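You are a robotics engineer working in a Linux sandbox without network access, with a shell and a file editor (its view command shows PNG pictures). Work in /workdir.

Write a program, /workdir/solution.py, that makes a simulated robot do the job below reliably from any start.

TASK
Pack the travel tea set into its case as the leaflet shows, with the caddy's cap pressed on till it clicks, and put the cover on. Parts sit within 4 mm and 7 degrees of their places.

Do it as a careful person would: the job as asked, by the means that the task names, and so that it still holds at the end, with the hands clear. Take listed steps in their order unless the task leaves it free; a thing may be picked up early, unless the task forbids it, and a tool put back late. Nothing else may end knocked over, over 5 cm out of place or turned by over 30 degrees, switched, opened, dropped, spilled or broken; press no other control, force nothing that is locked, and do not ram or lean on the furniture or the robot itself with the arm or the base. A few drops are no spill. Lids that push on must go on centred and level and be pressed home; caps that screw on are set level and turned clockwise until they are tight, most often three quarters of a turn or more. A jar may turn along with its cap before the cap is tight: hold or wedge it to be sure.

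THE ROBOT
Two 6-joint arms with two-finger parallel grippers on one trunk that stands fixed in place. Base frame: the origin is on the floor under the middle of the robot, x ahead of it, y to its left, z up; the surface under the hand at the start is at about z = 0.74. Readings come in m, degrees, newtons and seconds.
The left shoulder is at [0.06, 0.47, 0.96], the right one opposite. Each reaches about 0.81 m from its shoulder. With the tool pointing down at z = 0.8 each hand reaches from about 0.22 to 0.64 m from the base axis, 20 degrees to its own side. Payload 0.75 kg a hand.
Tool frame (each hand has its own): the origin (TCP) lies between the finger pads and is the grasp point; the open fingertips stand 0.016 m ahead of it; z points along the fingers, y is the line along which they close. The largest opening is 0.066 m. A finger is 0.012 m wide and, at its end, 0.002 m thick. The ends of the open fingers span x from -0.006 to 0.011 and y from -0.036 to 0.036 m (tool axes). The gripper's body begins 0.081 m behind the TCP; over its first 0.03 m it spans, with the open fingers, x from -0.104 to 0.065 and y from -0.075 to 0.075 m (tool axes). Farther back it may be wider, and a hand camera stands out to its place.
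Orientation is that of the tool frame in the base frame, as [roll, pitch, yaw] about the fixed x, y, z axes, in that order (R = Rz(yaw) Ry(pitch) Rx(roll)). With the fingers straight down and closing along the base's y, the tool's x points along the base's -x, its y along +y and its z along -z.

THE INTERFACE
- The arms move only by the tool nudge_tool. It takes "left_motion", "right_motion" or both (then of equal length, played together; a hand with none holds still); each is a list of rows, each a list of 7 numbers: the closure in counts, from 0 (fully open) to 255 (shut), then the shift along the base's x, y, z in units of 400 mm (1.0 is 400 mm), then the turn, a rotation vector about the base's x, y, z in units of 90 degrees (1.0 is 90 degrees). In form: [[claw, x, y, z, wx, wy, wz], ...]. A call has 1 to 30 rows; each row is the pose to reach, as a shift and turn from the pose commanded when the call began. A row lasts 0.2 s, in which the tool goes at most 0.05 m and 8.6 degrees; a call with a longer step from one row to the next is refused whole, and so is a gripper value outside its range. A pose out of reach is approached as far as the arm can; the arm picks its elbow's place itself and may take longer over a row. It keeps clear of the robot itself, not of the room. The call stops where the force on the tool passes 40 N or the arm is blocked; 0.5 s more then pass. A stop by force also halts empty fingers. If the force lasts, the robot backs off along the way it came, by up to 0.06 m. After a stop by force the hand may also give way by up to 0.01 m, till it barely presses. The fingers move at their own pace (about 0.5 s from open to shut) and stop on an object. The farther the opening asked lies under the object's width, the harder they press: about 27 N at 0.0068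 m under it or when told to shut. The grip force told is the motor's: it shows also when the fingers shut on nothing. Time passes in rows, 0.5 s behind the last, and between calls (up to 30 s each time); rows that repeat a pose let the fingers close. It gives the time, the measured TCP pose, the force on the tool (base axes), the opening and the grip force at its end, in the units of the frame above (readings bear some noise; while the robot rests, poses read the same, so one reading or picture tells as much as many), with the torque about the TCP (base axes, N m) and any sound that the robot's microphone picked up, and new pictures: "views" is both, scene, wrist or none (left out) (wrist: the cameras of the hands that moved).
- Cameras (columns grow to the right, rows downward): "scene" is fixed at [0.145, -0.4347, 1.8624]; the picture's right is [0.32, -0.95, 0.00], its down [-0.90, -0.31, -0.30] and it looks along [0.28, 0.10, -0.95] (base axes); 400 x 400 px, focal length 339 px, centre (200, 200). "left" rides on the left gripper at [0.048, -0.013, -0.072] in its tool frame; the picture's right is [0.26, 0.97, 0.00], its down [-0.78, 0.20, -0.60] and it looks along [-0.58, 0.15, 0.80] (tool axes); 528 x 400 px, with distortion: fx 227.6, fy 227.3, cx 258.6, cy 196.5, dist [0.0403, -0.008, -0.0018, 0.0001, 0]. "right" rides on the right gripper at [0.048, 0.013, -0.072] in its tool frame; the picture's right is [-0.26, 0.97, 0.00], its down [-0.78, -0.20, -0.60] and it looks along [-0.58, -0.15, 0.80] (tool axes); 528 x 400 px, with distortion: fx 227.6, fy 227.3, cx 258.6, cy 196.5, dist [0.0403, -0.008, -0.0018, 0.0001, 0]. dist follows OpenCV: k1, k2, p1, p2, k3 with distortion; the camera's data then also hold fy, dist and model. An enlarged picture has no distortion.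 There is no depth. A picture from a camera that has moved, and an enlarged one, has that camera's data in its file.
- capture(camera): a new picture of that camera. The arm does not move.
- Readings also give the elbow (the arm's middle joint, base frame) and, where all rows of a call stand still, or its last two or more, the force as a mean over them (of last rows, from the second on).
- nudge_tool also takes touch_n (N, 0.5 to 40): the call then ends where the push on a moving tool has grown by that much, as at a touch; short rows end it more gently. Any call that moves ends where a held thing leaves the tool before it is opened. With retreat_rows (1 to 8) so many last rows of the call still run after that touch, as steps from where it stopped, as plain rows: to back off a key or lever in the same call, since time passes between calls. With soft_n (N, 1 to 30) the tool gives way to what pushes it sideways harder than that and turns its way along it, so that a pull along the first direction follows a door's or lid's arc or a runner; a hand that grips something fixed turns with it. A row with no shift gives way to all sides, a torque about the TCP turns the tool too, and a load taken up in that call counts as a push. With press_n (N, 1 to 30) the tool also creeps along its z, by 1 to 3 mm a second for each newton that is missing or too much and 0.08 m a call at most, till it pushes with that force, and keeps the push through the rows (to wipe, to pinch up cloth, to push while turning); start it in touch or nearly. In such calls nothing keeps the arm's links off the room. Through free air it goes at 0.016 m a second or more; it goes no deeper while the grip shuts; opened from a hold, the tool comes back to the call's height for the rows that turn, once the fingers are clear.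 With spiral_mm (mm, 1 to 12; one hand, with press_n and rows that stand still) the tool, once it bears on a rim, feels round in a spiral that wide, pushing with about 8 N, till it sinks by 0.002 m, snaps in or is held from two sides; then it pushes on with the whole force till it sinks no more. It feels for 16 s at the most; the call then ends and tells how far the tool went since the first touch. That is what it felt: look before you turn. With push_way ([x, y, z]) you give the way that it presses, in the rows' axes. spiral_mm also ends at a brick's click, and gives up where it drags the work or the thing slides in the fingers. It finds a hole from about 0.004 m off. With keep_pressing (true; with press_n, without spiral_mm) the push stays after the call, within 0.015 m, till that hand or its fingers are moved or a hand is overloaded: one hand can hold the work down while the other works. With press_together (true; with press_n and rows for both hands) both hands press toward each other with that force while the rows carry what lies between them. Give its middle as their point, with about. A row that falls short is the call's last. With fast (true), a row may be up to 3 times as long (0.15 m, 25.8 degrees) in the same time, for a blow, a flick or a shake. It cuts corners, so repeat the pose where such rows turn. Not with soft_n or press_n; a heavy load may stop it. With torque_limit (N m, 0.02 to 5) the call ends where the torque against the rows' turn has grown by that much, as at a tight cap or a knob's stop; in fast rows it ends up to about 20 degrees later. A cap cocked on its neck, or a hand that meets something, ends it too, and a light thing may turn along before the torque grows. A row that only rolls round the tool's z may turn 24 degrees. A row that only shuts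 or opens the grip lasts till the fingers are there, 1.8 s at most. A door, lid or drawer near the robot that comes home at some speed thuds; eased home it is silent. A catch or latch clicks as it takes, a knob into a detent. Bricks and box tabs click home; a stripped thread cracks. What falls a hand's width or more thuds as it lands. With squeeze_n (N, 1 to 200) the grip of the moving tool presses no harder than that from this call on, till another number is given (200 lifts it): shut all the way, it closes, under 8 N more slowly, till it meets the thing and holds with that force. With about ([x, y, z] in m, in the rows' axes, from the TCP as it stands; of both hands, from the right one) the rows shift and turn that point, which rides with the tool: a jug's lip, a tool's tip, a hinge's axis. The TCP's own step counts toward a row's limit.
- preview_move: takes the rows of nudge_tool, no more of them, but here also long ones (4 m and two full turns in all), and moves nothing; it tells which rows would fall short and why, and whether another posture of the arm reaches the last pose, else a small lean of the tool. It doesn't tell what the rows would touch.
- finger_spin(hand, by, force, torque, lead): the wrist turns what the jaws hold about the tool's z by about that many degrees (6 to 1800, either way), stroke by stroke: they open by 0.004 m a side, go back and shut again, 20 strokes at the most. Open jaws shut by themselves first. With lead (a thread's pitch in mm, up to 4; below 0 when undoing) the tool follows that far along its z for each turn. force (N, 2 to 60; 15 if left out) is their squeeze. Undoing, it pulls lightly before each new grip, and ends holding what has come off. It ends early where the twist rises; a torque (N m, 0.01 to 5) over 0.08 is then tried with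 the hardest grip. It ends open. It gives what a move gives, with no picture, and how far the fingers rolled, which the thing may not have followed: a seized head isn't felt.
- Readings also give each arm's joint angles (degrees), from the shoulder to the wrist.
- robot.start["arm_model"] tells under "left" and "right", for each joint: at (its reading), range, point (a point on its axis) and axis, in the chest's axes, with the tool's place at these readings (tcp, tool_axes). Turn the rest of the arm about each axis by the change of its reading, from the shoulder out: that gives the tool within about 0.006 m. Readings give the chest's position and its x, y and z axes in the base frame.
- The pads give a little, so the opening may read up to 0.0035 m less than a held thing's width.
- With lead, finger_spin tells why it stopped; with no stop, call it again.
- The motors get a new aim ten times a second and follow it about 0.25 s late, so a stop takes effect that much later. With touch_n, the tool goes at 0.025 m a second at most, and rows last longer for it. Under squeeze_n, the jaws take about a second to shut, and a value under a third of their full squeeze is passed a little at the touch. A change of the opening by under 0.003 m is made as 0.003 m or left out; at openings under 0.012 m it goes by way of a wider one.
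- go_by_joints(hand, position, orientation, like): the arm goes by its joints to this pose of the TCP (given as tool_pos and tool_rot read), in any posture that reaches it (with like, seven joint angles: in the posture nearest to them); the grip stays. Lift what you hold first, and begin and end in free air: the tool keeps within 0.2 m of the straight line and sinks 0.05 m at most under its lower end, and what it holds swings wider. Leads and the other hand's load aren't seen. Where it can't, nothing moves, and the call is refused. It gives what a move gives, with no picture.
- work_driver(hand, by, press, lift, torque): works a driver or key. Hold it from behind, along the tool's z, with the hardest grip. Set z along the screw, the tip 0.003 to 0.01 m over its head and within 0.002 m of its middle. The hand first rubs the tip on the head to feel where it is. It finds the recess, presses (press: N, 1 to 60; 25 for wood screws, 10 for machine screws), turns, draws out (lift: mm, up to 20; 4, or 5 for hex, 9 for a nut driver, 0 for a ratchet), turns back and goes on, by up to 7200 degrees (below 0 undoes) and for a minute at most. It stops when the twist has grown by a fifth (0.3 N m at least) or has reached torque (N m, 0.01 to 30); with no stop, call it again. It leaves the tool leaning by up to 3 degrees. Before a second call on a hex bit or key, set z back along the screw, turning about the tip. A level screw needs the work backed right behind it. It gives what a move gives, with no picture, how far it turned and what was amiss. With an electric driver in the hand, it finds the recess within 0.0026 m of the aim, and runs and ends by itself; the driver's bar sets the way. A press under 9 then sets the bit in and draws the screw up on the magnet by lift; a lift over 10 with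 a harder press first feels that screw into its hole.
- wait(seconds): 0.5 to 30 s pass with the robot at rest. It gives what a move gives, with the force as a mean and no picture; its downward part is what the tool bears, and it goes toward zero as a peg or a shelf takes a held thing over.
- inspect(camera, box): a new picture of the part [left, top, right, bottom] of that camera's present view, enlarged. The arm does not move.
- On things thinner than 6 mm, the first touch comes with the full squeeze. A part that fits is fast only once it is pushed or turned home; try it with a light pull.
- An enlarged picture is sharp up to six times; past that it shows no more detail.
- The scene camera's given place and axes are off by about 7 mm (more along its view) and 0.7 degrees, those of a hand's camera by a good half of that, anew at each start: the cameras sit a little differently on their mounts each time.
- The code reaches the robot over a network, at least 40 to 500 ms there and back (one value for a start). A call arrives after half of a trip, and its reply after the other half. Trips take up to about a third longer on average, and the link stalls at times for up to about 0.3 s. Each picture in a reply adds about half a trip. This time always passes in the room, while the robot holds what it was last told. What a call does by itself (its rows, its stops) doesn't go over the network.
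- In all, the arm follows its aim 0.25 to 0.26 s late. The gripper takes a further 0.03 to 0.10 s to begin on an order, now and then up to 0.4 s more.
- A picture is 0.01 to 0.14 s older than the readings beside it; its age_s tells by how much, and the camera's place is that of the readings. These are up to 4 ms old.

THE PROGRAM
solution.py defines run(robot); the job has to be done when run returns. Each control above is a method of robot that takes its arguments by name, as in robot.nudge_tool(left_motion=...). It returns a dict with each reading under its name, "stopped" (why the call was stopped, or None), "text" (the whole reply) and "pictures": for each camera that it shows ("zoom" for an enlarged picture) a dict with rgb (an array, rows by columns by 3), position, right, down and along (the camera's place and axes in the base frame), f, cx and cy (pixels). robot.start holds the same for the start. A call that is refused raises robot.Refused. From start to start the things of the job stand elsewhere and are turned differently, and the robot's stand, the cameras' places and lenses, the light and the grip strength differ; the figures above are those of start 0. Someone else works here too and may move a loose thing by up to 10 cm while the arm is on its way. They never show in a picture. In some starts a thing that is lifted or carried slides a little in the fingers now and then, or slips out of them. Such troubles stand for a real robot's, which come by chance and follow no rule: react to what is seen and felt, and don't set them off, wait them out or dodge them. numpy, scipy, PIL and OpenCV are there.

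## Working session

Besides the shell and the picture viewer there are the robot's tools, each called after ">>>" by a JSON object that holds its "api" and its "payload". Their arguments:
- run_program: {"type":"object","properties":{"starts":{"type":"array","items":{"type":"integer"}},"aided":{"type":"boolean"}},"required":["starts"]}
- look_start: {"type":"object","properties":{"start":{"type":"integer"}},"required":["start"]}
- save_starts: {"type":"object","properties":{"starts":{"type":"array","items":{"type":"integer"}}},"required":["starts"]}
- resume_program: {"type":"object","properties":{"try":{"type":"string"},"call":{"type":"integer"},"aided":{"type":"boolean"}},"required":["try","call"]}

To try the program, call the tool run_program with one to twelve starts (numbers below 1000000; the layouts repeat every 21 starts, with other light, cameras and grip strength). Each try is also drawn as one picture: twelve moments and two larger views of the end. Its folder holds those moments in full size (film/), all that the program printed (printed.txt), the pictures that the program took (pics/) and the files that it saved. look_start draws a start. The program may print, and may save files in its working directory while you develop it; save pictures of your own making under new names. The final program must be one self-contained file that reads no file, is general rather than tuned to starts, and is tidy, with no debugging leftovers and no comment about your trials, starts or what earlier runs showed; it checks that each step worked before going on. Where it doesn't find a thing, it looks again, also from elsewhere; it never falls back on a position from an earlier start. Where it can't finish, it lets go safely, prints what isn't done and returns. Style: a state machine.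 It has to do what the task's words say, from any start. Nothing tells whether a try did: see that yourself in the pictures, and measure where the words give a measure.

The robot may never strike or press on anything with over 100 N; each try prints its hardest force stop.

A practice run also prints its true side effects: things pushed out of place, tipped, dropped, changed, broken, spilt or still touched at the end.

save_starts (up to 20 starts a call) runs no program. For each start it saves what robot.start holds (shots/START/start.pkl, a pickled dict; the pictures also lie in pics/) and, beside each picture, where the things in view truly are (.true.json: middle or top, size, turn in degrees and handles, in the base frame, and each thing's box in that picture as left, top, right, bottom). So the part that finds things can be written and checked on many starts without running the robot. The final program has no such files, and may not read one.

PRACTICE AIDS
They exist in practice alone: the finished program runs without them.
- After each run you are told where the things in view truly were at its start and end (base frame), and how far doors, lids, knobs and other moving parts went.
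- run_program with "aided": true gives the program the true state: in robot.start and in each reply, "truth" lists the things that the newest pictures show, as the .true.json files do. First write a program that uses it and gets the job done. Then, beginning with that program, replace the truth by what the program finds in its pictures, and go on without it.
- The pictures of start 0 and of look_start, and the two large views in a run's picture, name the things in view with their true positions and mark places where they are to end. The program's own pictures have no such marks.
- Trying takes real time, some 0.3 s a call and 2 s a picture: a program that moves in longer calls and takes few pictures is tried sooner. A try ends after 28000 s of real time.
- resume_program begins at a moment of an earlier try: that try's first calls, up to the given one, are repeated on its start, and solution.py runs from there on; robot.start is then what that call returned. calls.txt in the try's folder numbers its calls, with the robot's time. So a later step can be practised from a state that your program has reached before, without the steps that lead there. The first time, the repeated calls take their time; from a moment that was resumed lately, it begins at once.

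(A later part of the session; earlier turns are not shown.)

>>> {"api": "run_program", "payload": {"starts": [357,368,2,4,5,6,8,10,13,16,17,20], "aided": true}}

```text
start 357: the program ran to its end; ended at 1089 s after 363 calls; force stops 0; side effects: none; picture: runs/040_start357/film.png
truly, at the start (base frame, m): fitted tea case middle [0.482, -0.362, 0.753], turned -105.0 degrees; clay brewing pot middle [0.676, 0.064, 0.763], turned 24.0 degrees; sharing pitcher middle [0.581, 0.1, 0.778], turned -126.0 degrees; sealed travel caddy middle [0.598, -0.131, 0.779], turned 46.0 degrees; tasting cup middle [0.433, -0.103, 0.765], turned 92.0 degrees; tasting cup middle [0.42, 0.062, 0.765], turned -90.0 degrees; tasting cup middle [0.313, -0.139, 0.765], turned -67.0 degrees; tasting cup middle [0.42, -0.03, 0.765], turned -90.0 degrees; steel infuser middle [0.5, -0.122, 0.766], turned -90.0 degrees; clay pot lid middle [0.5, 0.062, 0.761], turned -90.0 degrees; bamboo tea scoop middle [0.323, 0.012, 0.755], turned -25.0 degrees; bamboo case cover middle [0.473, -0.697, 0.8], turned 178.0 degrees; travel caddy cap middle [0.497, -0.012, 0.756], turned -4.0 degrees; tea ware board middle [0.46, -0.03, 0.744], turned -90.0 degrees; checked towel middle [0.394, 0.3, 0.762], its own corners [[0.302, 0.399, 0.771], [0.302, 0.193, 0.774], [0.489, 0.206, 0.746], [0.5, 0.417, 0.746]], 36% lying open; bamboo washing basket middle [0.5, 0.3, 0.777], turned -90.0 degrees
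truly, at the end (base frame, m): fitted tea case middle [0.482, -0.362, 0.753], turned -105.0 degrees; clay brewing pot middle [0.549, -0.289, 0.773], turned 28.0 degrees; sharing pitcher middle [0.472, 0.122, 0.772], turned 113.0 degrees; sealed travel caddy middle [0.598, -0.131, 0.779], turned 46.0 degrees; tasting cup middle [0.434, -0.105, 0.765], turned 92.0 degrees; tasting cup middle [0.379, 0.096, 0.768], turned 139.0 degrees; tasting cup middle [0.313, -0.139, 0.765], turned -67.0 degrees; tasting cup middle [0.42, -0.03, 0.765], turned -90.0 degrees; steel infuser middle [0.536, -0.145, 0.773], turned -144.0 degrees; clay pot lid middle [0.504, 0.061, 0.761], turned -89.0 degrees; bamboo tea scoop middle [0.323, 0.012, 0.755], turned -25.0 degrees; bamboo case cover middle [0.473, -0.697, 0.8], turned 178.0 degrees; travel caddy cap middle [0.497, -0.012, 0.756], turned -4.0 degrees
361 finish infuser w=65.7 f=[0.6 1.4 3.4]
END calls=364 t=1089 cpu=432 wall=1489 left: ['scoop', 'green cup', 'blue cup', 'white cup', 'black cup', 'pitcher', 'caddy', 'cap', 'infuser', 'lid', 'cover'] {'pot': 4, 'room': 2, ('search', 'pot'): 2, ('divert', 'pitcher'): 2, ('search', 'blue cup

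start 368: the program ran to its end; ended at 618 s after 231 calls; force stops 0; side effects: none; picture: runs/040_start368/film.png
truly, at the start (base frame, m): fitted tea case middle [0.524, -0.156, 0.753], turned -88.0 degrees; clay brewing pot middle [0.675, 0.198, 0.763], turned -104.0 degrees; sharing pitcher middle [0.638, 0.277, 0.774], turned -85.0 degrees; sealed travel caddy middle [0.58, 0.078, 0.779], turned -90.0 degrees; tasting cup middle [0.411, 0.087, 0.765], turned -85.0 degrees; tasting cup middle [0.42, 0.262, 0.765], turned -90.0 degrees; tasting cup middle [0.307, 0.012, 0.76], turned -14.0 degrees; tasting cup middle [0.42, 0.17, 0.765], turned -90.0 degrees; steel infuser middle [0.49, 0.071, 0.766], turned 167.0 degrees; clay pot lid middle [0.5, 0.262, 0.761], turned -90.0 degrees; bamboo tea scoop middle [0.303, 0.237, 0.755], turned -46.0 degrees; bamboo case cover middle [0.483, -0.489, 0.8], turned -98.0 degrees; travel caddy cap middle [0.5, 0.17, 0.756], turned -90.0 degrees; tea ware board middle [0.46, 0.17, 0.744], turned -90.0 degrees; checked towel middle [0.394, 0.5, 0.762], its own corners [[0.302, 0.599, 0.771], [0.302, 0.393, 0.774], [0.489, 0.406, 0.746], [0.5, 0.617, 0.746]], 36% lying open; bamboo washing basket middle [0.5, 0.5, 0.777], turned -90.0 degrees
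truly, at the end (base frame, m): fitted tea case middle [0.524, -0.156, 0.753], turned -88.0 degrees; clay brewing pot middle [0.568, -0.066, 0.773], turned -151.0 degrees; sharing pitcher middle [0.638, 0.277, 0.774], turned -85.0 degrees; sealed travel caddy middle [0.58, 0.078, 0.779], turned -90.0 degrees; tasting cup middle [0.411, 0.087, 0.765], turned -85.0 degrees; tasting cup middle [0.42, 0.262, 0.765], turned -90.0 degrees; tasting cup middle [0.42, 0.17, 0.765], turned -90.0 degrees; steel infuser middle [0.52, 0.014, 0.769], turned -150.0 degrees; bamboo tea scoop middle [0.303, 0.237, 0.755], turned -46.0 degrees; bamboo case cover middle [0.483, -0.489, 0.8], turned -98.0 degrees; travel caddy cap middle [0.5, 0.17, 0.756], turned -90.0 degrees; checked towel middle [0.394, 0.5, 0.762], its own corners [[0.302, 0.599, 0.771], [0.302, 0.393, 0.774], [0.489, 0.406, 0.746], [0.5, 0.617, 0.746]], 36% lying open; bamboo washing basket middle [0.5, 0.5, 0.777], turned -90.0 degrees; red t-shirt middle [0.599, 0.507, 0.783], its own corners (two of the hem, then the upper outer ends) [[0.518, 0.519, 0.747], [0.607, 0.534, 0.746], [0.618, 0.407, 0.746], [0.545, 0.583, 0.747]], the middle of its top edge [0.687, 0.447, 0.747], 16% lying open
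228 finish infuser w=66.0 f=[-0.3 -0.8 -7.6]
END calls=232 t=618 cpu=200 wall=904 left: ['scoop', 'green cup', 'blue cup', 'white cup', 'black cup', 'pitcher', 'caddy', 'cap', 'infuser', 'lid', 'cover'] {'blocked': 1, ('search', 'infuser'): 6}

start 2: the program ran to its end; ended at 571 s after 221 calls; force stops 0; side effects: none; picture: runs/040_start2/film.png
truly, at the start (base frame, m): fitted tea case middle [0.48, -0.354, 0.753], turned -86.0 degrees; clay brewing pot middle [0.58, -0.03, 0.771], turned -90.0 degrees; sharing pitcher middle [0.652, -0.014, 0.77], turned -96.0 degrees; sealed travel caddy middle [0.58, -0.122, 0.779], turned -90.0 degrees; tasting cup middle [0.292, -0.198, 0.757], turned -115.0 degrees; tasting cup middle [0.404, 0.052, 0.765], turned 140.0 degrees; tasting cup middle [0.34, -0.122, 0.765], turned -90.0 degrees; tasting cup middle [0.42, -0.03, 0.765], turned -90.0 degrees; steel infuser middle [0.585, 0.069, 0.766], turned -144.0 degrees; clay pot lid middle [0.5, 0.062, 0.761], turned -90.0 degrees; bamboo tea scoop middle [0.34, 0.02, 0.755], turned -90.0 degrees; bamboo case cover middle [0.451, -0.704, 0.8], turned -54.0 degrees; travel caddy cap middle [0.5, -0.03, 0.756], turned -90.0 degrees; tea ware board middle [0.46, -0.03, 0.744], turned -90.0 degrees; checked towel middle [0.394, 0.3, 0.762], its own corners [[0.302, 0.399, 0.771], [0.302, 0.193, 0.774], [0.489, 0.206, 0.746], [0.5, 0.417, 0.746]], 36% lying open; bamboo washing basket middle [0.5, 0.3, 0.777], turned -90.0 degrees
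truly, at the end (base frame, m): fitted tea case middle [0.48, -0.354, 0.753], turned -86.0 degrees; clay brewing pot middle [0.521, -0.262, 0.773], turned -142.0 degrees; sharing pitcher middle [0.652, -0.014, 0.77], turned -96.0 degrees; sealed travel caddy middle [0.58, -0.122, 0.779], turned -90.0 degrees; tasting cup middle [0.292, -0.198, 0.757], turned -115.0 degrees; tasting cup middle [0.404, 0.052, 0.765], turned 140.0 degrees; tasting cup middle [0.34, -0.122, 0.765], turned -90.0 degrees; tasting cup middle [0.42, -0.03, 0.765], turned -90.0 degrees; steel infuser middle [0.69, -0.145, 0.766], turned 107.0 degrees; clay pot lid middle [0.5, 0.062, 0.761], turned -90.0 degrees; bamboo tea scoop middle [0.34, 0.02, 0.755], turned -90.0 degrees; bamboo case cover middle [0.451, -0.704, 0.8], turned -54.0 degrees; travel caddy cap middle [0.5, -0.03, 0.756], turned -90.0 degrees
219 finish infuser w=66.1 f=[-10.4  -3.2  -0.6]
END calls=222 t=571 cpu=231 wall=903 left: ['scoop', 'green cup', 'blue cup', 'white cup', 'black cup', 'pitcher', 'caddy', 'cap', 'infuser', 'lid', 'cover'] {'infuser': 8, 'blocked': 1, ('search', 'infuser'): 6, 'room': 1}

start 4: the program ran to its end; ended at 516 s after 210 calls; force stops 0; side effects: none; picture: runs/040_start4/film.png
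truly, at the start (base frame, m): fitted tea case middle [0.508, -0.169, 0.753], turned -88.0 degrees; clay brewing pot middle [0.595, 0.181, 0.771], turned 164.0 degrees; sharing pitcher middle [0.58, 0.262, 0.778], turned -90.0 degrees; sealed travel caddy middle [0.676, 0.256, 0.771], turned -121.0 degrees; tasting cup middle [0.413, 0.091, 0.765], turned 30.0 degrees; tasting cup middle [0.42, 0.262, 0.765], turned -90.0 degrees; tasting cup middle [0.304, 0.042, 0.765], turned -174.0 degrees; tasting cup middle [0.42, 0.17, 0.765], turned -90.0 degrees; steel infuser middle [0.583, 0.083, 0.766], turned -166.0 degrees; clay pot lid middle [0.5, 0.262, 0.761], turned -90.0 degrees; bamboo tea scoop middle [0.347, 0.194, 0.755], turned -97.0 degrees; bamboo case cover middle [0.451, -0.509, 0.8], turned 42.0 degrees; travel caddy cap middle [0.5, 0.17, 0.756], turned -90.0 degrees; tea ware board middle [0.46, 0.17, 0.744], turned -90.0 degrees; checked towel middle [0.394, 0.5, 0.762], its own corners [[0.302, 0.599, 0.771], [0.302, 0.393, 0.774], [0.489, 0.406, 0.746], [0.5, 0.617, 0.746]], 36% lying open; bamboo washing basket middle [0.5, 0.5, 0.777], turned -90.0 degrees
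truly, at the end (base frame, m): fitted tea case middle [0.508, -0.169, 0.753], turned -88.0 degrees; clay brewing pot middle [0.552, -0.08, 0.773], turned 115.0 degrees; sharing pitcher middle [0.58, 0.262, 0.778], turned -90.0 degrees; sealed travel caddy middle [0.676, 0.256, 0.771], turned -121.0 degrees; tasting cup middle [0.419, 0.087, 0.765], turned 28.0 degrees; tasting cup middle [0.304, 0.042, 0.765], turned -174.0 degrees; tasting cup middle [0.42, 0.17, 0.765], turned -90.0 degrees; steel infuser middle [0.553, -0.08, 0.788], turned -60.0 degrees; bamboo tea scoop middle [0.347, 0.194, 0.755], turned -97.0 degrees; bamboo case cover middle [0.451, -0.509, 0.8], turned 42.0 degrees; travel caddy cap middle [0.5, 0.17, 0.756], turned -90.0 degrees; checked towel middle [0.394, 0.5, 0.762], its own corners [[0.302, 0.599, 0.771], [0.302, 0.393, 0.774], [0.489, 0.406, 0.746], [0.5, 0.617, 0.746]], 36% lying open; bamboo washing basket middle [0.5, 0.5, 0.777], turned -90.0 degrees
208 finish infuser w=66.0 f=[15.4 10.4 -2.2]
END calls=211 t=516 cpu=62 wall=705 left: ['scoop', 'green cup', 'blue cup', 'white cup', 'black cup', 'pitcher', 'caddy', 'cap', 'lid', 'cover'] {('divert', 'pot'): 2, 'infuser': 4, ('search', 'infuser'): 4, 'blocked': 1}

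start 5: the program ran to its end; ended at 300 s after 135 calls; force stops 0; side effects: none; picture: runs/040_start5/film.png
truly, at the start (base frame, m): fitted tea case middle [0.465, -0.171, 0.753], turned 0.0 degrees; clay brewing pot middle [0.669, 0.265, 0.763], turned -90.0 degrees; sharing pitcher middle [0.666, 0.175, 0.77], turned -61.0 degrees; sealed travel caddy middle [0.58, 0.078, 0.779], turned -90.0 degrees; tasting cup middle [0.42, 0.078, 0.765], turned -90.0 degrees; tasting cup middle [0.42, 0.262, 0.765], turned -90.0 degrees; tasting cup middle [0.275, 0.101, 0.76], turned 110.0 degrees; tasting cup middle [0.463, 0.167, 0.765], turned 8.0 degrees; steel infuser middle [0.5, 0.078, 0.766], turned -90.0 degrees; clay pot lid middle [0.5, 0.262, 0.761], turned -90.0 degrees; bamboo tea scoop middle [0.36, 0.175, 0.755], turned 146.0 degrees; bamboo case cover middle [0.437, -0.543, 0.8], turned -52.0 degrees; travel caddy cap middle [0.569, 0.141, 0.756], turned -93.0 degrees; tea ware board middle [0.46, 0.17, 0.744], turned -90.0 degrees; checked towel middle [0.394, 0.5, 0.762], its own corners [[0.302, 0.599, 0.771], [0.302, 0.393, 0.774], [0.489, 0.406, 0.746], [0.5, 0.617, 0.746]], 36% lying open; bamboo washing basket middle [0.5, 0.5, 0.777], turned -90.0 degrees
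truly, at the end (base frame, m): fitted tea case middle [0.465, -0.171, 0.753], turned 0.0 degrees; clay brewing pot middle [0.378, -0.124, 0.773], turned -126.0 degrees; sharing pitcher middle [0.666, 0.175, 0.77], turned -61.0 degrees; sealed travel caddy middle [0.58, 0.078, 0.779], turned -90.0 degrees; tasting cup middle [0.421, 0.084, 0.765], turned -109.0 degrees; tasting cup middle [0.42, 0.262, 0.765], turned -90.0 degrees; tasting cup middle [0.275, 0.101, 0.76], turned 110.0 degrees; tasting cup middle [0.463, 0.167, 0.765], turned 8.0 degrees; steel infuser middle [0.377, -0.124, 0.788], turned -143.0 degrees; clay pot lid middle [0.5, 0.262, 0.761], turned -90.0 degrees; bamboo tea scoop middle [0.36, 0.175, 0.755], turned 146.0 degrees; bamboo case cover middle [0.437, -0.543, 0.8], turned -52.0 degrees; travel caddy cap middle [0.569, 0.141, 0.756], turned -93.0 degrees; checked towel middle [0.394, 0.5, 0.762], its own corners [[0.302, 0.599, 0.771], [0.302, 0.393, 0.774], [0.489, 0.406, 0.746], [0.5, 0.617, 0.746]], 36% lying open; bamboo washing basket middle [0.5, 0.5, 0.777], turned -90.0 degrees
133 finish infuser w=66.1 f=[-1.  -0.4 -5.6]
END calls=136 t=300 cpu=85 wall=526 left: ['scoop', 'green cup', 'blue cup', 'white cup', 'black cup', 'pitcher', 'caddy', 'cap', 'lid', 'cover'] {'blocked': 1, ('search', 'infuser'): 2}

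start 6: the program ran to its end; ended at 382 s after 160 calls; force stops 0; side effects: none; picture: runs/040_start6/film.png
truly, at the start (base frame, m): fitted tea case middle [0.505, -0.137, 0.753], turned -93.0 degrees; clay brewing pot middle [0.674, 0.12, 0.763], turned -159.0 degrees; sharing pitcher middle [0.61, 0.303, 0.778], turned -147.0 degrees; sealed travel caddy middle [0.673, 0.217, 0.771], turned -109.0 degrees; tasting cup middle [0.442, 0.071, 0.765], turned 151.0 degrees; tasting cup middle [0.42, 0.262, 0.765], turned -90.0 degrees; tasting cup middle [0.349, 0.126, 0.765], turned -79.0 degrees; tasting cup middle [0.42, 0.17, 0.765], turned -90.0 degrees; steel infuser middle [0.536, 0.069, 0.766], turned -122.0 degrees; clay pot lid middle [0.5, 0.262, 0.761], turned -90.0 degrees; bamboo tea scoop middle [0.309, 0.243, 0.755], turned 54.0 degrees; bamboo case cover middle [0.443, -0.489, 0.8], turned -16.0 degrees; travel caddy cap middle [0.488, 0.183, 0.756], turned -67.0 degrees; tea ware board middle [0.46, 0.17, 0.744], turned -90.0 degrees; checked towel middle [0.394, 0.5, 0.762], its own corners [[0.302, 0.599, 0.771], [0.302, 0.393, 0.774], [0.489, 0.406, 0.746], [0.5, 0.617, 0.746]], 36% lying open; bamboo washing basket middle [0.5, 0.5, 0.777], turned -90.0 degrees
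truly, at the end (base frame, m): fitted tea case middle [0.505, -0.137, 0.753], turned -93.0 degrees; clay brewing pot middle [0.557, -0.052, 0.773], turned 168.0 degrees; sharing pitcher middle [0.61, 0.303, 0.778], turned -147.0 degrees; sealed travel caddy middle [0.673, 0.217, 0.771], turned -109.0 degrees; tasting cup middle [0.442, 0.071, 0.765], turned 151.0 degrees; tasting cup middle [0.42, 0.262, 0.765], turned -90.0 degrees; tasting cup middle [0.349, 0.126, 0.765], turned -79.0 degrees; tasting cup middle [0.42, 0.17, 0.765], turned -90.0 degrees; steel infuser middle [0.556, -0.051, 0.788], turned -160.0 degrees; clay pot lid middle [0.5, 0.262, 0.761], turned -90.0 degrees; bamboo tea scoop middle [0.309, 0.243, 0.755], turned 54.0 degrees; bamboo case cover middle [0.443, -0.489, 0.8], turned -16.0 degrees; travel caddy cap middle [0.488, 0.183, 0.756], turned -67.0 degrees; checked towel middle [0.394, 0.5, 0.762], its own corners [[0.302, 0.599, 0.771], [0.302, 0.393, 0.774], [0.489, 0.406, 0.746], [0.5, 0.617, 0.746]], 36% lying open; bamboo washing basket middle [0.5, 0.5, 0.777], turned -90.0 degrees
158 finish infuser w=65.8 f=[16.9 12.9 -2.7]
END calls=161 t=382 cpu=52 wall=534 left: ['scoop', 'green cup', 'blue cup', 'white cup', 'black cup', 'pitcher', 'caddy', 'cap', 'lid', 'cover'] {'infuser': 4, 'blocked': 1, ('search', 'infuser'): 2}

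start 8: the program ran to its end; ended at 667 s after 224 calls; force stops 0; side effects: none; picture: runs/040_start8/film.png
truly, at the start (base frame, m): fitted tea case middle [0.504, -0.164, 0.753], turned -90.0 degrees; clay brewing pot middle [0.58, 0.17, 0.771], turned -90.0 degrees; sharing pitcher middle [0.676, 0.252, 0.77], turned 112.0 degrees; sealed travel caddy middle [0.664, 0.147, 0.771], turned -158.0 degrees; tasting cup middle [0.472, 0.076, 0.765], turned -153.0 degrees; tasting cup middle [0.42, 0.262, 0.765], turned -90.0 degrees; tasting cup middle [0.316, 0.102, 0.765], turned -65.0 degrees; tasting cup middle [0.4, 0.193, 0.765], turned -91.0 degrees; steel infuser middle [0.55, 0.078, 0.766], turned -20.0 degrees; clay pot lid middle [0.533, 0.266, 0.761], turned -39.0 degrees; bamboo tea scoop middle [0.34, 0.22, 0.755], turned -90.0 degrees; bamboo case cover middle [0.537, -0.52, 0.8], turned -160.0 degrees; travel caddy cap middle [0.464, 0.157, 0.756], turned 94.0 degrees; tea ware board middle [0.46, 0.17, 0.744], turned -90.0 degrees; checked towel middle [0.394, 0.5, 0.762], its own corners [[0.302, 0.599, 0.771], [0.302, 0.393, 0.774], [0.489, 0.406, 0.746], [0.5, 0.617, 0.746]], 36% lying open; bamboo washing basket middle [0.5, 0.5, 0.777], turned -90.0 degrees
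truly, at the end (base frame, m): fitted tea case middle [0.504, -0.164, 0.753], turned -90.0 degrees; clay brewing pot middle [0.551, -0.077, 0.773], turned -138.0 degrees; sharing pitcher middle [0.676, 0.252, 0.77], turned 112.0 degrees; sealed travel caddy middle [0.664, 0.147, 0.771], turned -158.0 degrees; tasting cup middle [0.472, 0.076, 0.765], turned -153.0 degrees; tasting cup middle [0.42, 0.262, 0.765], turned -90.0 degrees; tasting cup middle [0.316, 0.102, 0.765], turned -66.0 degrees; tasting cup middle [0.4, 0.193, 0.765], turned -92.0 degrees; steel infuser middle [0.619, 0.004, 0.766], turned 174.0 degrees; clay pot lid middle [0.533, 0.266, 0.761], turned -39.0 degrees; bamboo tea scoop middle [0.34, 0.22, 0.755], turned -90.0 degrees; bamboo case cover middle [0.537, -0.52, 0.8], turned -160.0 degrees; travel caddy cap middle [0.464, 0.157, 0.756], turned 94.0 degrees; checked towel middle [0.394, 0.5, 0.762], its own corners [[0.302, 0.599, 0.771], [0.302, 0.393, 0.774], [0.489, 0.406, 0.746], [0.5, 0.617, 0.746]], 36% lying open; bamboo washing basket middle [0.5, 0.5, 0.777], turned -90.0 degrees
222 finish infuser w=66.0 f=[0.7 0.3 2.9]
END calls=225 t=667 cpu=203 wall=940 left: ['scoop', 'green cup', 'blue cup', 'white cup', 'black cup', 'pitcher', 'caddy', 'cap', 'infuser', 'lid', 'cover'] {'blocked': 1, ('search', 'infuser'): 6}

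start 10: the program ran to its end; ended at 404 s after 177 calls; force stops 0; side effects: none; picture: runs/040_start10/film.png
truly, at the start (base frame, m): fitted tea case middle [0.514, -0.263, 0.753], turned -84.0 degrees; clay brewing pot middle [0.576, 0.065, 0.771], turned -90.0 degrees; sharing pitcher middle [0.637, 0.148, 0.774], turned -148.0 degrees; sealed travel caddy middle [0.523, -0.017, 0.779], turned -176.0 degrees; tasting cup middle [0.416, 0.011, 0.765], turned 163.0 degrees; tasting cup middle [0.417, 0.158, 0.765], turned -90.0 degrees; tasting cup middle [0.315, -0.072, 0.765], turned -145.0 degrees; tasting cup middle [0.39, 0.088, 0.765], turned -83.0 degrees; steel infuser middle [0.664, 0.066, 0.758], turned -171.0 degrees; clay pot lid middle [0.497, 0.158, 0.761], turned -90.0 degrees; bamboo tea scoop middle [0.337, 0.117, 0.755], turned -90.0 degrees; bamboo case cover middle [0.48, -0.651, 0.8], turned 170.0 degrees; travel caddy cap middle [0.496, 0.066, 0.756], turned -90.0 degrees; tea ware board middle [0.456, 0.066, 0.744], turned -90.0 degrees
truly, at the end (base frame, m): fitted tea case middle [0.514, -0.263, 0.753], turned -84.0 degrees; clay brewing pot middle [0.551, -0.171, 0.773], turned -58.0 degrees; sharing pitcher middle [0.636, 0.147, 0.774], turned -154.0 degrees; sealed travel caddy middle [0.528, -0.022, 0.779], turned -174.0 degrees; tasting cup middle [0.418, 0.008, 0.765], turned 159.0 degrees; tasting cup middle [0.417, 0.158, 0.765], turned -90.0 degrees; tasting cup middle [0.315, -0.072, 0.765], turned -145.0 degrees; tasting cup middle [0.39, 0.088, 0.765], turned -83.0 degrees; steel infuser middle [0.553, -0.17, 0.788], turned 149.0 degrees; clay pot lid middle [0.497, 0.158, 0.761],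 turned -90.0 degrees; bamboo tea scoop middle [0.337, 0.117, 0.755], turned -90.0 degrees; bamboo case cover middle [0.48, -0.651, 0.8], turned 170.0 degrees; travel caddy cap middle [0.497, 0.067, 0.756], turned -91.0 degrees; checked towel middle [0.394, 0.4, 0.762], its own corners [[0.302, 0.499, 0.771], [0.302, 0.293, 0.774], [0.489, 0.306, 0.746], [0.5, 0.517, 0.746]], 36% lying open
175 finish infuser w=66.0 f=[10.9  6.5 -2.7]
END calls=178 t=404 cpu=55 wall=601 left: ['scoop', 'green cup', 'blue cup', 'white cup', 'black cup', 'pitcher', 'caddy', 'cap', 'lid', 'cover'] {('divert', 'pot'): 3, 'blocked': 1, ('search', 'infuser'): 2}

start 13: the program ran to its end; ended at 454 s after 187 calls; force stops 0; side effects: none; picture: runs/040_start13/film.png
truly, at the start (base frame, m): fitted tea case middle [0.407, -0.239, 0.753], turned -178.0 degrees; clay brewing pot middle [0.673, 0.257, 0.763], turned 155.0 degrees; sharing pitcher middle [0.596, 0.166, 0.778], turned -80.0 degrees; sealed travel caddy middle [0.539, 0.098, 0.779], turned 0.0 degrees; tasting cup middle [0.283, 0.181, 0.761], turned 93.0 degrees; tasting cup middle [0.405, 0.224, 0.765], turned 121.0 degrees; tasting cup middle [0.453, 0.068, 0.765], turned -125.0 degrees; tasting cup middle [0.397, 0.148, 0.765], turned 26.0 degrees; steel infuser middle [0.671, 0.124, 0.758], turned -94.0 degrees; clay pot lid middle [0.5, 0.262, 0.761], turned -90.0 degrees; bamboo tea scoop middle [0.34, 0.22, 0.755], turned -90.0 degrees; bamboo case cover middle [0.454, -0.545, 0.8], turned 140.0 degrees; travel caddy cap middle [0.498, 0.191, 0.756], turned 1.0 degrees; tea ware board middle [0.46, 0.17, 0.744], turned -90.0 degrees
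truly, at the end (base frame, m): fitted tea case middle [0.407, -0.239, 0.753], turned -178.0 degrees; clay brewing pot middle [0.498, -0.282, 0.773], turned 95.0 degrees; sharing pitcher middle [0.596, 0.166, 0.778], turned -80.0 degrees; sealed travel caddy middle [0.539, 0.098, 0.779], turned 0.0 degrees; tasting cup middle [0.283, 0.181, 0.761], turned 93.0 degrees; tasting cup middle [0.405, 0.224, 0.765], turned 121.0 degrees; tasting cup middle [0.453, 0.068, 0.765], turned -125.0 degrees; tasting cup middle [0.397, 0.148, 0.765], turned 26.0 degrees; steel infuser middle [0.498, -0.282, 0.788], turned 119.0 degrees; clay pot lid middle [0.5, 0.262, 0.761], turned -90.0 degrees; bamboo tea scoop middle [0.34, 0.22, 0.755], turned -90.0 degrees; bamboo case cover middle [0.454, -0.545, 0.8], turned 140.0 degrees; travel caddy cap middle [0.498, 0.191, 0.756], turned 1.0 degrees; checked towel middle [0.394, 0.5, 0.762], its own corners [[0.302, 0.599, 0.771], [0.302, 0.393, 0.774], [0.489, 0.406, 0.746], [0.5, 0.617, 0.746]], 36% lying open; bamboo washing basket middle [0.5, 0.5, 0.777], turned -90.0 degrees
185 finish infuser w=66.0 f=[ 1.4  0.2 -5.8]
END calls=188 t=453 cpu=48 wall=627 left: ['scoop', 'green cup', 'blue cup', 'white cup', 'black cup', 'pitcher', 'caddy', 'cap', 'lid', 'cover'] {'infuser': 3, 'blocked': 1, ('retry', 'infuser'): 1}

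start 16: the program ran to its end; ended at 256 s after 83 calls; force stops 0; side effects: none; picture: runs/040_start16/film.png
truly, at the start (base frame, m): fitted tea case middle [0.479, -0.276, 0.753], turned -99.0 degrees; clay brewing pot middle [0.659, 0.071, 0.763], turned -121.0 degrees; sharing pitcher middle [0.609, 0.176, 0.778], turned 135.0 degrees; sealed travel caddy middle [0.58, -0.022, 0.779], turned -90.0 degrees; tasting cup middle [0.409, -0.05, 0.765], turned -49.0 degrees; tasting cup middle [0.42, 0.162, 0.765], turned -90.0 degrees; tasting cup middle [0.322, -0.066, 0.765], turned -151.0 degrees; tasting cup middle [0.393, 0.089, 0.765], turned -130.0 degrees; steel infuser middle [0.5, -0.022, 0.766], turned -90.0 degrees; clay pot lid middle [0.5, 0.162, 0.761], turned -90.0 degrees; bamboo tea scoop middle [0.282, 0.071, 0.749], turned 83.0 degrees; bamboo case cover middle [0.515, -0.625, 0.8], turned -165.0 degrees; travel caddy cap middle [0.5, 0.07, 0.756], turned -90.0 degrees; tea ware board middle [0.46, 0.07, 0.744], turned -90.0 degrees
truly, at the end (base frame, m): fitted tea case middle [0.479, -0.276, 0.753], turned -99.0 degrees; clay brewing pot middle [0.695, 0.012, 0.763], turned -120.0 degrees; sharing pitcher middle [0.609, 0.176, 0.778], turned 135.0 degrees; sealed travel caddy middle [0.427, 0.021, 0.779], turned -59.0 degrees; tasting cup middle [0.409, -0.05, 0.765], turned -49.0 degrees; tasting cup middle [0.42, 0.162, 0.765], turned -90.0 degrees; tasting cup middle [0.322, -0.066, 0.765], turned -151.0 degrees; tasting cup middle [0.393, 0.089, 0.765], turned -130.0 degrees; steel infuser middle [0.5, -0.022, 0.766], turned -90.0 degrees; clay pot lid middle [0.5, 0.162, 0.761], turned -90.0 degrees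; bamboo case cover middle [0.515, -0.625, 0.8], turned -165.0 degrees; travel caddy cap middle [0.5, 0.07, 0.756], turned -90.0 degrees; checked towel middle [0.394, 0.4, 0.762], its own corners [[0.302, 0.499, 0.771], [0.302, 0.293, 0.774], [0.489, 0.306, 0.746], [0.5, 0.517, 0.746]], 36% lying open
81 finish pot w=65.7 f=[-12.5 -10.4   0.3]
END calls=84 t=256 cpu=77 wall=425 left: ['scoop', 'green cup', 'blue cup', 'white cup', 'black cup', 'pot', 'pitcher', 'caddy', 'cap', 'infuser', 'lid', 'cover'] {'pot': 8, 'room': 7, ('search', 'pot'): 6}

start 17: the program ran to its end; ended at 361 s after 178 calls; force stops 0; side effects: none; picture: runs/040_start17/film.png
truly, at the start (base frame, m): fitted tea case middle [0.518, -0.242, 0.753], turned -97.0 degrees; clay brewing pot middle [0.551, 0.294, 0.771], turned -180.0 degrees; sharing pitcher middle [0.641, 0.295, 0.774], turned 148.0 degrees; sealed travel caddy middle [0.678, 0.164, 0.771], turned -124.0 degrees; tasting cup middle [0.327, 0.131, 0.765], turned 159.0 degrees; tasting cup middle [0.393, 0.247, 0.765], turned -98.0 degrees; tasting cup middle [0.349, 0.009, 0.757], turned 10.0 degrees; tasting cup middle [0.569, 0.163, 0.765], turned 46.0 degrees; steel infuser middle [0.5, 0.078, 0.766], turned -90.0 degrees; clay pot lid middle [0.476, 0.251, 0.761], turned -171.0 degrees; bamboo tea scoop middle [0.317, 0.236, 0.755], turned -78.0 degrees; bamboo case cover middle [0.491, -0.534, 0.8], turned -7.0 degrees; travel caddy cap middle [0.447, 0.158, 0.756], turned 171.0 degrees; tea ware board middle [0.46, 0.17, 0.744], turned -90.0 degrees; checked towel middle [0.394, 0.5, 0.762], its own corners [[0.302, 0.599, 0.771], [0.302, 0.393, 0.774], [0.489, 0.406, 0.746], [0.5, 0.617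, 0.746]], 36% lying open
truly, at the end (base frame, m): fitted tea case middle [0.518, -0.242, 0.753], turned -97.0 degrees; clay brewing pot middle [0.576, -0.159, 0.773], turned 165.0 degrees; sharing pitcher middle [0.641, 0.295, 0.774], turned 148.0 degrees; sealed travel caddy middle [0.678, 0.164, 0.771], turned -124.0 degrees; tasting cup middle [0.327, 0.131, 0.765], turned 159.0 degrees; tasting cup middle [0.393, 0.247, 0.765], turned -98.0 degrees; tasting cup middle [0.349, 0.009, 0.757], turned 10.0 degrees; tasting cup middle [0.569, 0.163, 0.765], turned 45.0 degrees; steel infuser middle [0.576, -0.16, 0.788], turned -178.0 degrees; clay pot lid middle [0.476, 0.251, 0.761], turned -171.0 degrees; bamboo tea scoop middle [0.317, 0.236, 0.755], turned -78.0 degrees; bamboo case cover middle [0.491, -0.534, 0.8], turned -7.0 degrees; travel caddy cap middle [0.447, 0.158, 0.756], turned 170.0 degrees; checked towel middle [0.394, 0.5, 0.762], its own corners [[0.302, 0.599, 0.771], [0.302, 0.393, 0.774], [0.489, 0.406, 0.746], [0.5, 0.617, 0.746]], 36% lying open; bamboo washing basket middle [0.5, 0.5, 0.777], turned -90.0 degrees
176 finish infuser w=66.0 f=[ 0.7 -1.3 -5.7]
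END calls=179 t=360 cpu=50 wall=522 left: ['scoop', 'green cup', 'blue cup', 'white cup', 'black cup', 'pitcher', 'caddy', 'cap', 'lid', 'cover'] {'infuser': 3, 'blocked': 1, ('search', 'infuser'): 2}

start 20: the program ran to its end; ended at 342 s after 147 calls; force stops 0; side effects: none; picture: runs/040_start20/film.png
truly, at the start (base frame, m): fitted tea case middle [0.499, -0.145, 0.753], turned -91.0 degrees; clay brewing pot middle [0.576, 0.074, 0.771], turned -100.0 degrees; sharing pitcher middle [0.591, 0.279, 0.778], turned -20.0 degrees; sealed travel caddy middle [0.677, 0.197, 0.771], turned -111.0 degrees; tasting cup middle [0.42, 0.078, 0.765], turned -90.0 degrees; tasting cup middle [0.42, 0.262, 0.765], turned -90.0 degrees; tasting cup middle [0.298, 0.015, 0.761], turned -68.0 degrees; tasting cup middle [0.42, 0.17, 0.765], turned -90.0 degrees; steel infuser middle [0.579, 0.191, 0.766], turned -144.0 degrees; clay pot lid middle [0.5, 0.262, 0.761], turned -90.0 degrees; bamboo tea scoop middle [0.317, 0.202, 0.755], turned 38.0 degrees; bamboo case cover middle [0.483, -0.547, 0.8], turned -139.0 degrees; travel caddy cap middle [0.5, 0.17, 0.756], turned -90.0 degrees; tea ware board middle [0.46, 0.17, 0.744], turned -90.0 degrees; checked towel middle [0.394, 0.5, 0.762], its own corners [[0.302, 0.599, 0.771], [0.302, 0.393, 0.774], [0.489, 0.406, 0.746], [0.5, 0.617, 0.746]], 36% lying open; bamboo washing basket middle [0.5, 0.5, 0.777], turned -90.0 degrees
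truly, at the end (base frame, m): fitted tea case middle [0.499, -0.145, 0.753], turned -91.0 degrees; clay brewing pot middle [0.548, -0.056, 0.773], turned -132.0 degrees; sharing pitcher middle [0.591, 0.279, 0.778], turned -20.0 degrees; sealed travel caddy middle [0.677, 0.197, 0.771], turned -111.0 degrees; tasting cup middle [0.42, 0.078, 0.765], turned -90.0 degrees; tasting cup middle [0.42, 0.262, 0.765], turned -90.0 degrees; tasting cup middle [0.298, 0.015, 0.761], turned -68.0 degrees; tasting cup middle [0.42, 0.17, 0.765], turned -90.0 degrees; steel infuser middle [0.549, -0.057, 0.788], turned 164.0 degrees; clay pot lid middle [0.5, 0.262, 0.761], turned -90.0 degrees; bamboo tea scoop middle [0.317, 0.202, 0.755], turned 38.0 degrees; bamboo case cover middle [0.483, -0.547, 0.8], turned -139.0 degrees; travel caddy cap middle [0.5, 0.17, 0.756], turned -90.0 degrees; checked towel middle [0.394, 0.5, 0.762], its own corners [[0.302, 0.599, 0.771], [0.302, 0.393, 0.774], [0.489, 0.406, 0.746], [0.5, 0.617, 0.746]], 36% lying open; bamboo washing basket middle [0.5, 0.5, 0.777], turned -90.0 degrees
145 finish infuser w=66.0 f=[19.4  7.8 -5.6]
END calls=148 t=342 cpu=90 wall=542 left: ['scoop', 'green cup', 'blue cup', 'white cup', 'black cup', 'pitcher', 'caddy', 'cap', 'lid', 'cover'] {'infuser': 3, 'blocked': 1, ('search', 'infuser'): 2}
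```

```bash
cd /workdir && for s in 2 4 5 6 8 10 13 17 20 357 368; do grep -H DROP runs/040_start$s/trace.txt | cut -c10-170; done; for s in 357 368 8 2; do echo "=== $s"; awk '/DROP/{f=1} f' runs/040_start$s/trace.txt | grep -v "miss\|TEXT\|WAY\|seen LOST {[^|]*$\|| case\|| pot\|preview" | cut -c1-130 | tail -n +5 | head -30; done
```

```text
start2/trace.txt:   DROP 81 infuser lift let go at [0.591, 0.058, 0.855] tilt 49 -> [([0.69, -0.145, 0.766], 73)]
start4/trace.txt:   DROP 136 infuser way let go at [0.531, -0.035, 0.861] tilt 59 -> [([0.505, -0.007, 0.768], 49)]
start5/trace.txt:   DROP 90 infuser lift let go at [0.503, 0.083, 0.857] tilt 51 -> [([0.471, 0.057, 0.773], 81)]
start6/trace.txt:   DROP 96 infuser lift let go at [0.531, 0.149, 0.857] tilt 43 -> [([0.538, 0.143, 0.766], 0)]
start8/trace.txt:   DROP 118 infuser lift let go at [0.55, 0.079, 0.858] tilt 52 -> [([0.619, 0.004, 0.766], 76)]
start10/trace.txt:   DROP 136 infuser way let go at [0.468, 0.028, 0.855] tilt 55 -> [([0.467, 0.03, 0.774], 27)]
start17/trace.txt:   DROP 111 infuser lift let go at [0.499, 0.079, 0.855] tilt 36 -> [([0.516, 0.079, 0.766], 0)]
start20/trace.txt:   DROP 86 infuser way let go at [0.365, -0.033, 0.857] tilt 43 -> [([0.375, -0.15, 0.765], 81)]
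start357/trace.txt:   DROP 209 infuser lift let go at [0.499, -0.129, 0.856] tilt 58 -> [([0.536, -0.145, 0.773], 81)]
start368/trace.txt:   DROP 116 infuser lift let go at [0.49, 0.069, 0.876] tilt 60 -> [([0.52, 0.014, 0.769], 97)]
=== 357
The infuser has slipped out of the fingers.
210 search infuser w=0.0 f=[2.2 3.2 1.2]
217 search infuser w=65.7 f=[-11.6  -7.2  -1.7]
256 search infuser w=65.7 f=[9.4 9.1 2. ]
263 search infuser w=65.7 f=[-4.8 -2.3  1. ]
302 search infuser w=65.7 f=[10.5  7.  -0.5]
== infuser right cost 13.2 tilt 49/55 seat t=900 cpu=359 wall=1321
   look 316: 5 seen | infuser 0.60 [-104.4  -93.4   13.3] tilt 120/81 
== infuser right cost 17.0 tilt 10/21 [0.297, -0.227, 0.767] t=913 cpu=376 wall=1346
   look 321: 2 seen | infuser 0.66 [-105.   -89.1   15.2] tilt 118/81 
   look 323: 2 seen | infuser 0.69 [-105.   -89.2   13.7] tilt 117/81 
327 withdraw infuser w=65.7 f=[-0.7  0.8  2.1]
   look 329: 2 seen | infuser 0.76 [-111.9  -87.6   14.6] tilt 103/81 
== infuser right cost 12.7 tilt 48/55 seat t=973 cpu=389 wall=1390
   look 338: 4 seen | infuser UNSEEN [-111.8  -87.7   14.6] tilt 103/81 
== infuser right cost 16.9 tilt 27/0 [0.292, -0.24, 0.767] t=988 cpu=408 wall=1416
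   look 342: 5 seen | infuser UNSEEN [-124.7  -87.9   18.7] tilt 117/81 
== infuser right cost 15.1 tilt 70/40 seat t=1043 cpu=426 wall=1459
   look 352: 3 seen | infuser UNSEEN [-117.8  -93.7   29.1] tilt 109/81 
== infuser right cost 0.2 tilt 1/9 seat t=1072 cpu=430 wall=1479
   look 361: 2 seen LOST {'infuser'} | infuser UNSEEN [-166.8 -205.5   -6.8] tilt 9/81 
361 finish infuser w=65.7 f=[0.6 1.4 3.4]
END calls=364 t=1089 cpu=432 wall=1489 left: ['scoop', 'green cup', 'blue cup', 'white cup', 'black cup', 'pitcher', 'caddy', 'cap
=== 368
The infuser has slipped out of the fingers.
117 search infuser w=0.0 f=[-1.8 -5.5  3.4]
127 search infuser w=66.0 f=[-8.6 11.  -1.2]
164 search infuser w=66.0 f=[10.2  7.9  0.9]
173 search infuser w=66.0 f=[-11.   12.7  -2.6]
209 search infuser w=66.0 f=[10.   6.3  0.7]
== infuser right cost 3.9 tilt 31/40 seat t=593 cpu=198 wall=887
   look 228: 4 seen | infuser UNSEEN [ -63.6 -118.7   23.7] tilt 71/97 
228 finish infuser w=66.0 f=[-0.3 -0.8 -7.6]
END calls=232 t=618 cpu=200 wall=904 left: ['scoop', 'green cup', 'blue cup', 'white cup', 'black cup', 'pitcher', 'caddy', 'cap',
=== 8
The infuser has slipped out of the fingers.
119 search infuser w=0.0 f=[-8.1  3.1  2.3]
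126 search infuser w=65.8 f=[ 12.2 -14.1   0.8]
162 search infuser w=66.0 f=[11.1  8.   3. ]
171 search infuser w=65.8 f=[ 1.2 -0.2 -3.3]
207 search infuser w=66.0 f=[9.7 4.9 0.9]
== infuser right cost 12.6 tilt 4/4 [0.297, -0.002, 0.762] t=613 cpu=202 wall=909
   look 222: 1 seen | infuser UNSEEN [-185.7  -66.6    3.5] tilt 79/76 
222 finish infuser w=66.0 f=[0.7 0.3 2.9]
END calls=225 t=667 cpu=203 wall=940 left: ['scoop', 'green cup', 'blue cup', 'white cup', 'black cup', 'pitcher', 'caddy', 'cap',
=== 2
The infuser has slipped out of the fingers.
82 search infuser w=0.0 f=[-0.5  0.7  2.2]
87 search infuser w=66.1 f=[-5.8 10.1  0.8]
123 search infuser w=66.1 f=[9.6 8.6 0.8]
130 search infuser w=66.1 f=[-7.6 12.2  0.6]
166 make_room infuser w=66.1 f=[9.3 5.8 0.4]
166 search infuser w=66.1 f=[9.3 5.8 0.4]
== infuser right cost 9.5 tilt 21/21 [0.434, -0.124, 0.766] t=445 cpu=200 wall=768
   look 174: 1 seen | infuser 0.65 [ -32.9 -193.3   -3.5] tilt 53/73 
   look 176: 1 seen | infuser 0.65 [ -36.5 -189.5   -3.3] tilt 52/73 
180 withdraw infuser w=66.1 f=[-8.8 -3.   2.8]
   look 182: 1 seen | infuser 0.64 [ -36.5 -189.2   -3.9] tilt 52/73 
== infuser right cost 11.5 tilt 24/23 [0.435, -0.125, 0.765] t=478 cpu=206 wall=797
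   look 185: 1 seen | infuser 0.64 [ -36.4 -189.2   -4.6] tilt 51/73 
   look 187: 1 seen | infuser 0.66 [ -38.5 -189.3   -1.5] tilt 51/73 
192 withdraw infuser w=66.1 f=[-11.2  -4.3   2.9]
   look 194: 1 seen | infuser 0.64 [ -38.5 -189.3   -2.2] tilt 50/73 
== infuser right cost 12.2 tilt 29/25 [0.435, -0.125, 0.765] t=498 cpu=213 wall=821
   look 197: 1 seen | infuser 0.64 [ -38.8 -189.5   -2.5] tilt 50/73 
   look 199: 0 seen | infuser UNSEEN [ -38.8 -189.5   -2.5] tilt 50/73 
== infuser right cost 30.4 tilt 14/55 seat t=524 cpu=219 wall=851
   look 207: 1 seen | infuser 0.65 [ -29.9 -191.9   -6.5] tilt 58/73 
== infuser right cost 13.9 tilt 34/32 [0.456, -0.146, 0.766] t=532 cpu=226 wall=868
   look 210: 0 seen | infuser UNSEEN [ -29.9 -191.9   -6.5] tilt 58/73 
== infuser right cost 25.9 tilt 15/55 seat t=555 cpu=229 wall=890
   look 219: 0 seen | infuser UNSEEN [ -35.3 -192.5   -3.2] tilt 40/73 
219 finish infuser w=66.1 f=[-10.4  -3.2  -0.6]
END calls=222 t=571 cpu=231 wall=903 left: ['scoop', 'green cup', 'blue cup', 'white cup', 'black cup', 'pitcher', 'caddy', 'cap',
```

```bash
cd /workdir && grep -v "miss\|TEXT\|WAY" runs/040_start16/trace.txt | cut -c1-130 | head -40; cat tools/z9.py tools/z10.py
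```

```text
0 survey None w=66.0 f=[0.6 0.7 0.2]
== pot left cost 8.5 tilt 40/40 [0.385, 0.015, 0.748] t=84 cpu=38 wall=224
   look 44: 3 seen LOST {'pot'} | pot UNSEEN [-32.3  59.8  -0. ] tilt 0/0 
44 make_room pot w=66.0 f=[-2.   1.8  3.7]
44 search pot w=66.0 f=[-2.   1.8  3.7]
   look 50: 2 seen LOST {'pot'}  
50 make_room pot w=66.0 f=[-16.9 -12.7  -0.2]
== caddy right cost 4.4 tilt 33/33 [0.43, 0.015, 0.748] t=160 cpu=48 wall=289
   look 54: 5 seen | caddy 0.86 [ 3.1 -0.1  0. ] tilt 0/0 
   look 56: 2 seen | caddy 0.86 [ 2.9 -0.1  0. ] tilt 0/0 
62 carry caddy w=43.5 f=[-8.9 -8.1  2. ]
   look 64: 3 seen  | held 0.95 [ 3.7 -1.  -1.3] tilt 0/0 grip [-1.  -0.1 -0.9 -0.   0.3 -0.1]
66 line_up caddy w=43.5 f=[11.8 11.8 -3.1]
   look 67: 5 seen  | held 0.95 [ 4.1 -2.3 -0.7] tilt 1/0 grip [-1.  -0.1 -0.9 -0.2  0.2 -0.1]
   look 69: 2 seen  | held 0.92 [ 3.  -3.1  0.2] tilt 0/0 grip [-1.  -0.1 -0.9 -0.1  0.1 -0.1]
69 set_down caddy w=43.5 f=[-0.6  1.6  2.4]
71 release caddy w=43.5 f=[-5.  -3.3  6. ]
   look 75: 6 seen | caddy 0.89 [ 4.3 -1.1  0.5] tilt 0/0 
75 make_room pot w=56.7 f=[ 8.1  9.6 -5.5]
75 search pot w=56.7 f=[ 8.1  9.6 -5.5]
   look 79: 1 seen LOST {'pot'}  
79 make_room pot w=65.7 f=[-16.2 -12.2  -0.1]
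79 make_room pot w=65.7 f=[-16.2 -12.2  -0.1]
79 search pot w=65.7 f=[-16.2 -12.2  -0.1]
   look 81: 2 seen LOST {'pot'}  
81 make_room pot w=65.7 f=[-12.5 -10.4   0.3]
81 make_room pot w=65.7 f=[-12.5 -10.4   0.3]
81 finish pot w=65.7 f=[-12.5 -10.4   0.3]
END calls=84 t=256 cpu=77 wall=425 left: ['scoop', 'green cup', 'blue cup', 'white cup', 'black cup', 'pot', 'pitcher', 'caddy', '
# z9.py: replay the cap searches of a dev run with the present sources
from lg import *
cap=PARTS['cap']
for d in sorted(glob.glob('../runs/%s*'%sys.argv[1])):
    d=os.path.basename(d); R=Run(d); st=sorted((k for k in R.snaps if k[0]=='state'),key=lambda k:k[1]); keys=[k for k in R.snaps if k[0]=='state']; n=0
    for a,b in zip(keys,keys[1:]):
        if a[2]!='search': continue
        j=thaw(R.snaps[a])
        if j.name!='cap': continue
        looks=[k[1] for k in R.snaps if k[0]=='look' and a[1]<k[1]<=b[1] and k[1] in R.files]
        if not looks: continue
        n+=1
        if n>int(sys.argv[2]): break
        shots=[R.look(i)[2] for i in looks]; S=thaw(R.snaps[b]).scene; S.bodies['cap'].T=j.scene.bodies['cap'].T
        ts=[t for i in looks for t in R.truth(i) or [] if NAMES.get(t['name'])=='cap']
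        area=around(j.body.middle,.16) if len(looks)<5 else WORKTOP
        t0=time.time(); S.find(shots,['cap'],area); T=S.bodies['cap'].T
        print(d,a[1],len(looks),'truth',(ts[-1]['centre'],ts[-1]['tilt']) if ts else None,'->','LOST' if 'cap' in S.lost else ((apply(T,cap.middle)-(ts[-1]['centre'] if ts else 0))/MM,round(lean(T)/DEG),T[:3,2].round(2)),'%.0fs'%(time.time()-t0),flush=True)
from lg import *
cap=PARTS['cap']; runs={}
for d,i,tilt,sup,T,*_ in pickle.load(open('../out/capfits.pkl','rb')):
    R=runs.get(d) or Run(d); runs[d]=R; j,f,sh=R.look(i)
    if f!='cap': continue
    res=[]
    for mode in ('true','wrong'):
        j,f,sh=R.look(i); S=j.scene; b=S.bodies['cap'].T
        if tilt>150:
            P=S.flat('cap',b if norm(apply(b,cap.middle)-apply(T,cap.middle))<.01 else T); P=P if (lean(P)>2)==(mode=='true') else overturned(cap,P)
        else: P=b if mode=='true' else overturned(cap,b)
        S.enter('cap',P); fits=S.observe(sh,None,'cap'); Q=S.bodies['cap'].T
        res.append('%s: %s lean %3.0f low %.1f flipped %d%s'%(mode,'%.2f'%fits['cap'].support if 'cap' in fits else 'none',lean(Q)/DEG,(lowest(cap,Q)-TABLE)/MM,Q[:3,2]@P[:3,2]<0,' LOST'*('cap' in S.lost)))
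    print(d[9:],i,tilt,'view %.0f'%(np.arccos(abs(unit(apply(inv(T),sh.camera[:3,3]))[2]))/DEG),' | '.join(res),flush=True)
```

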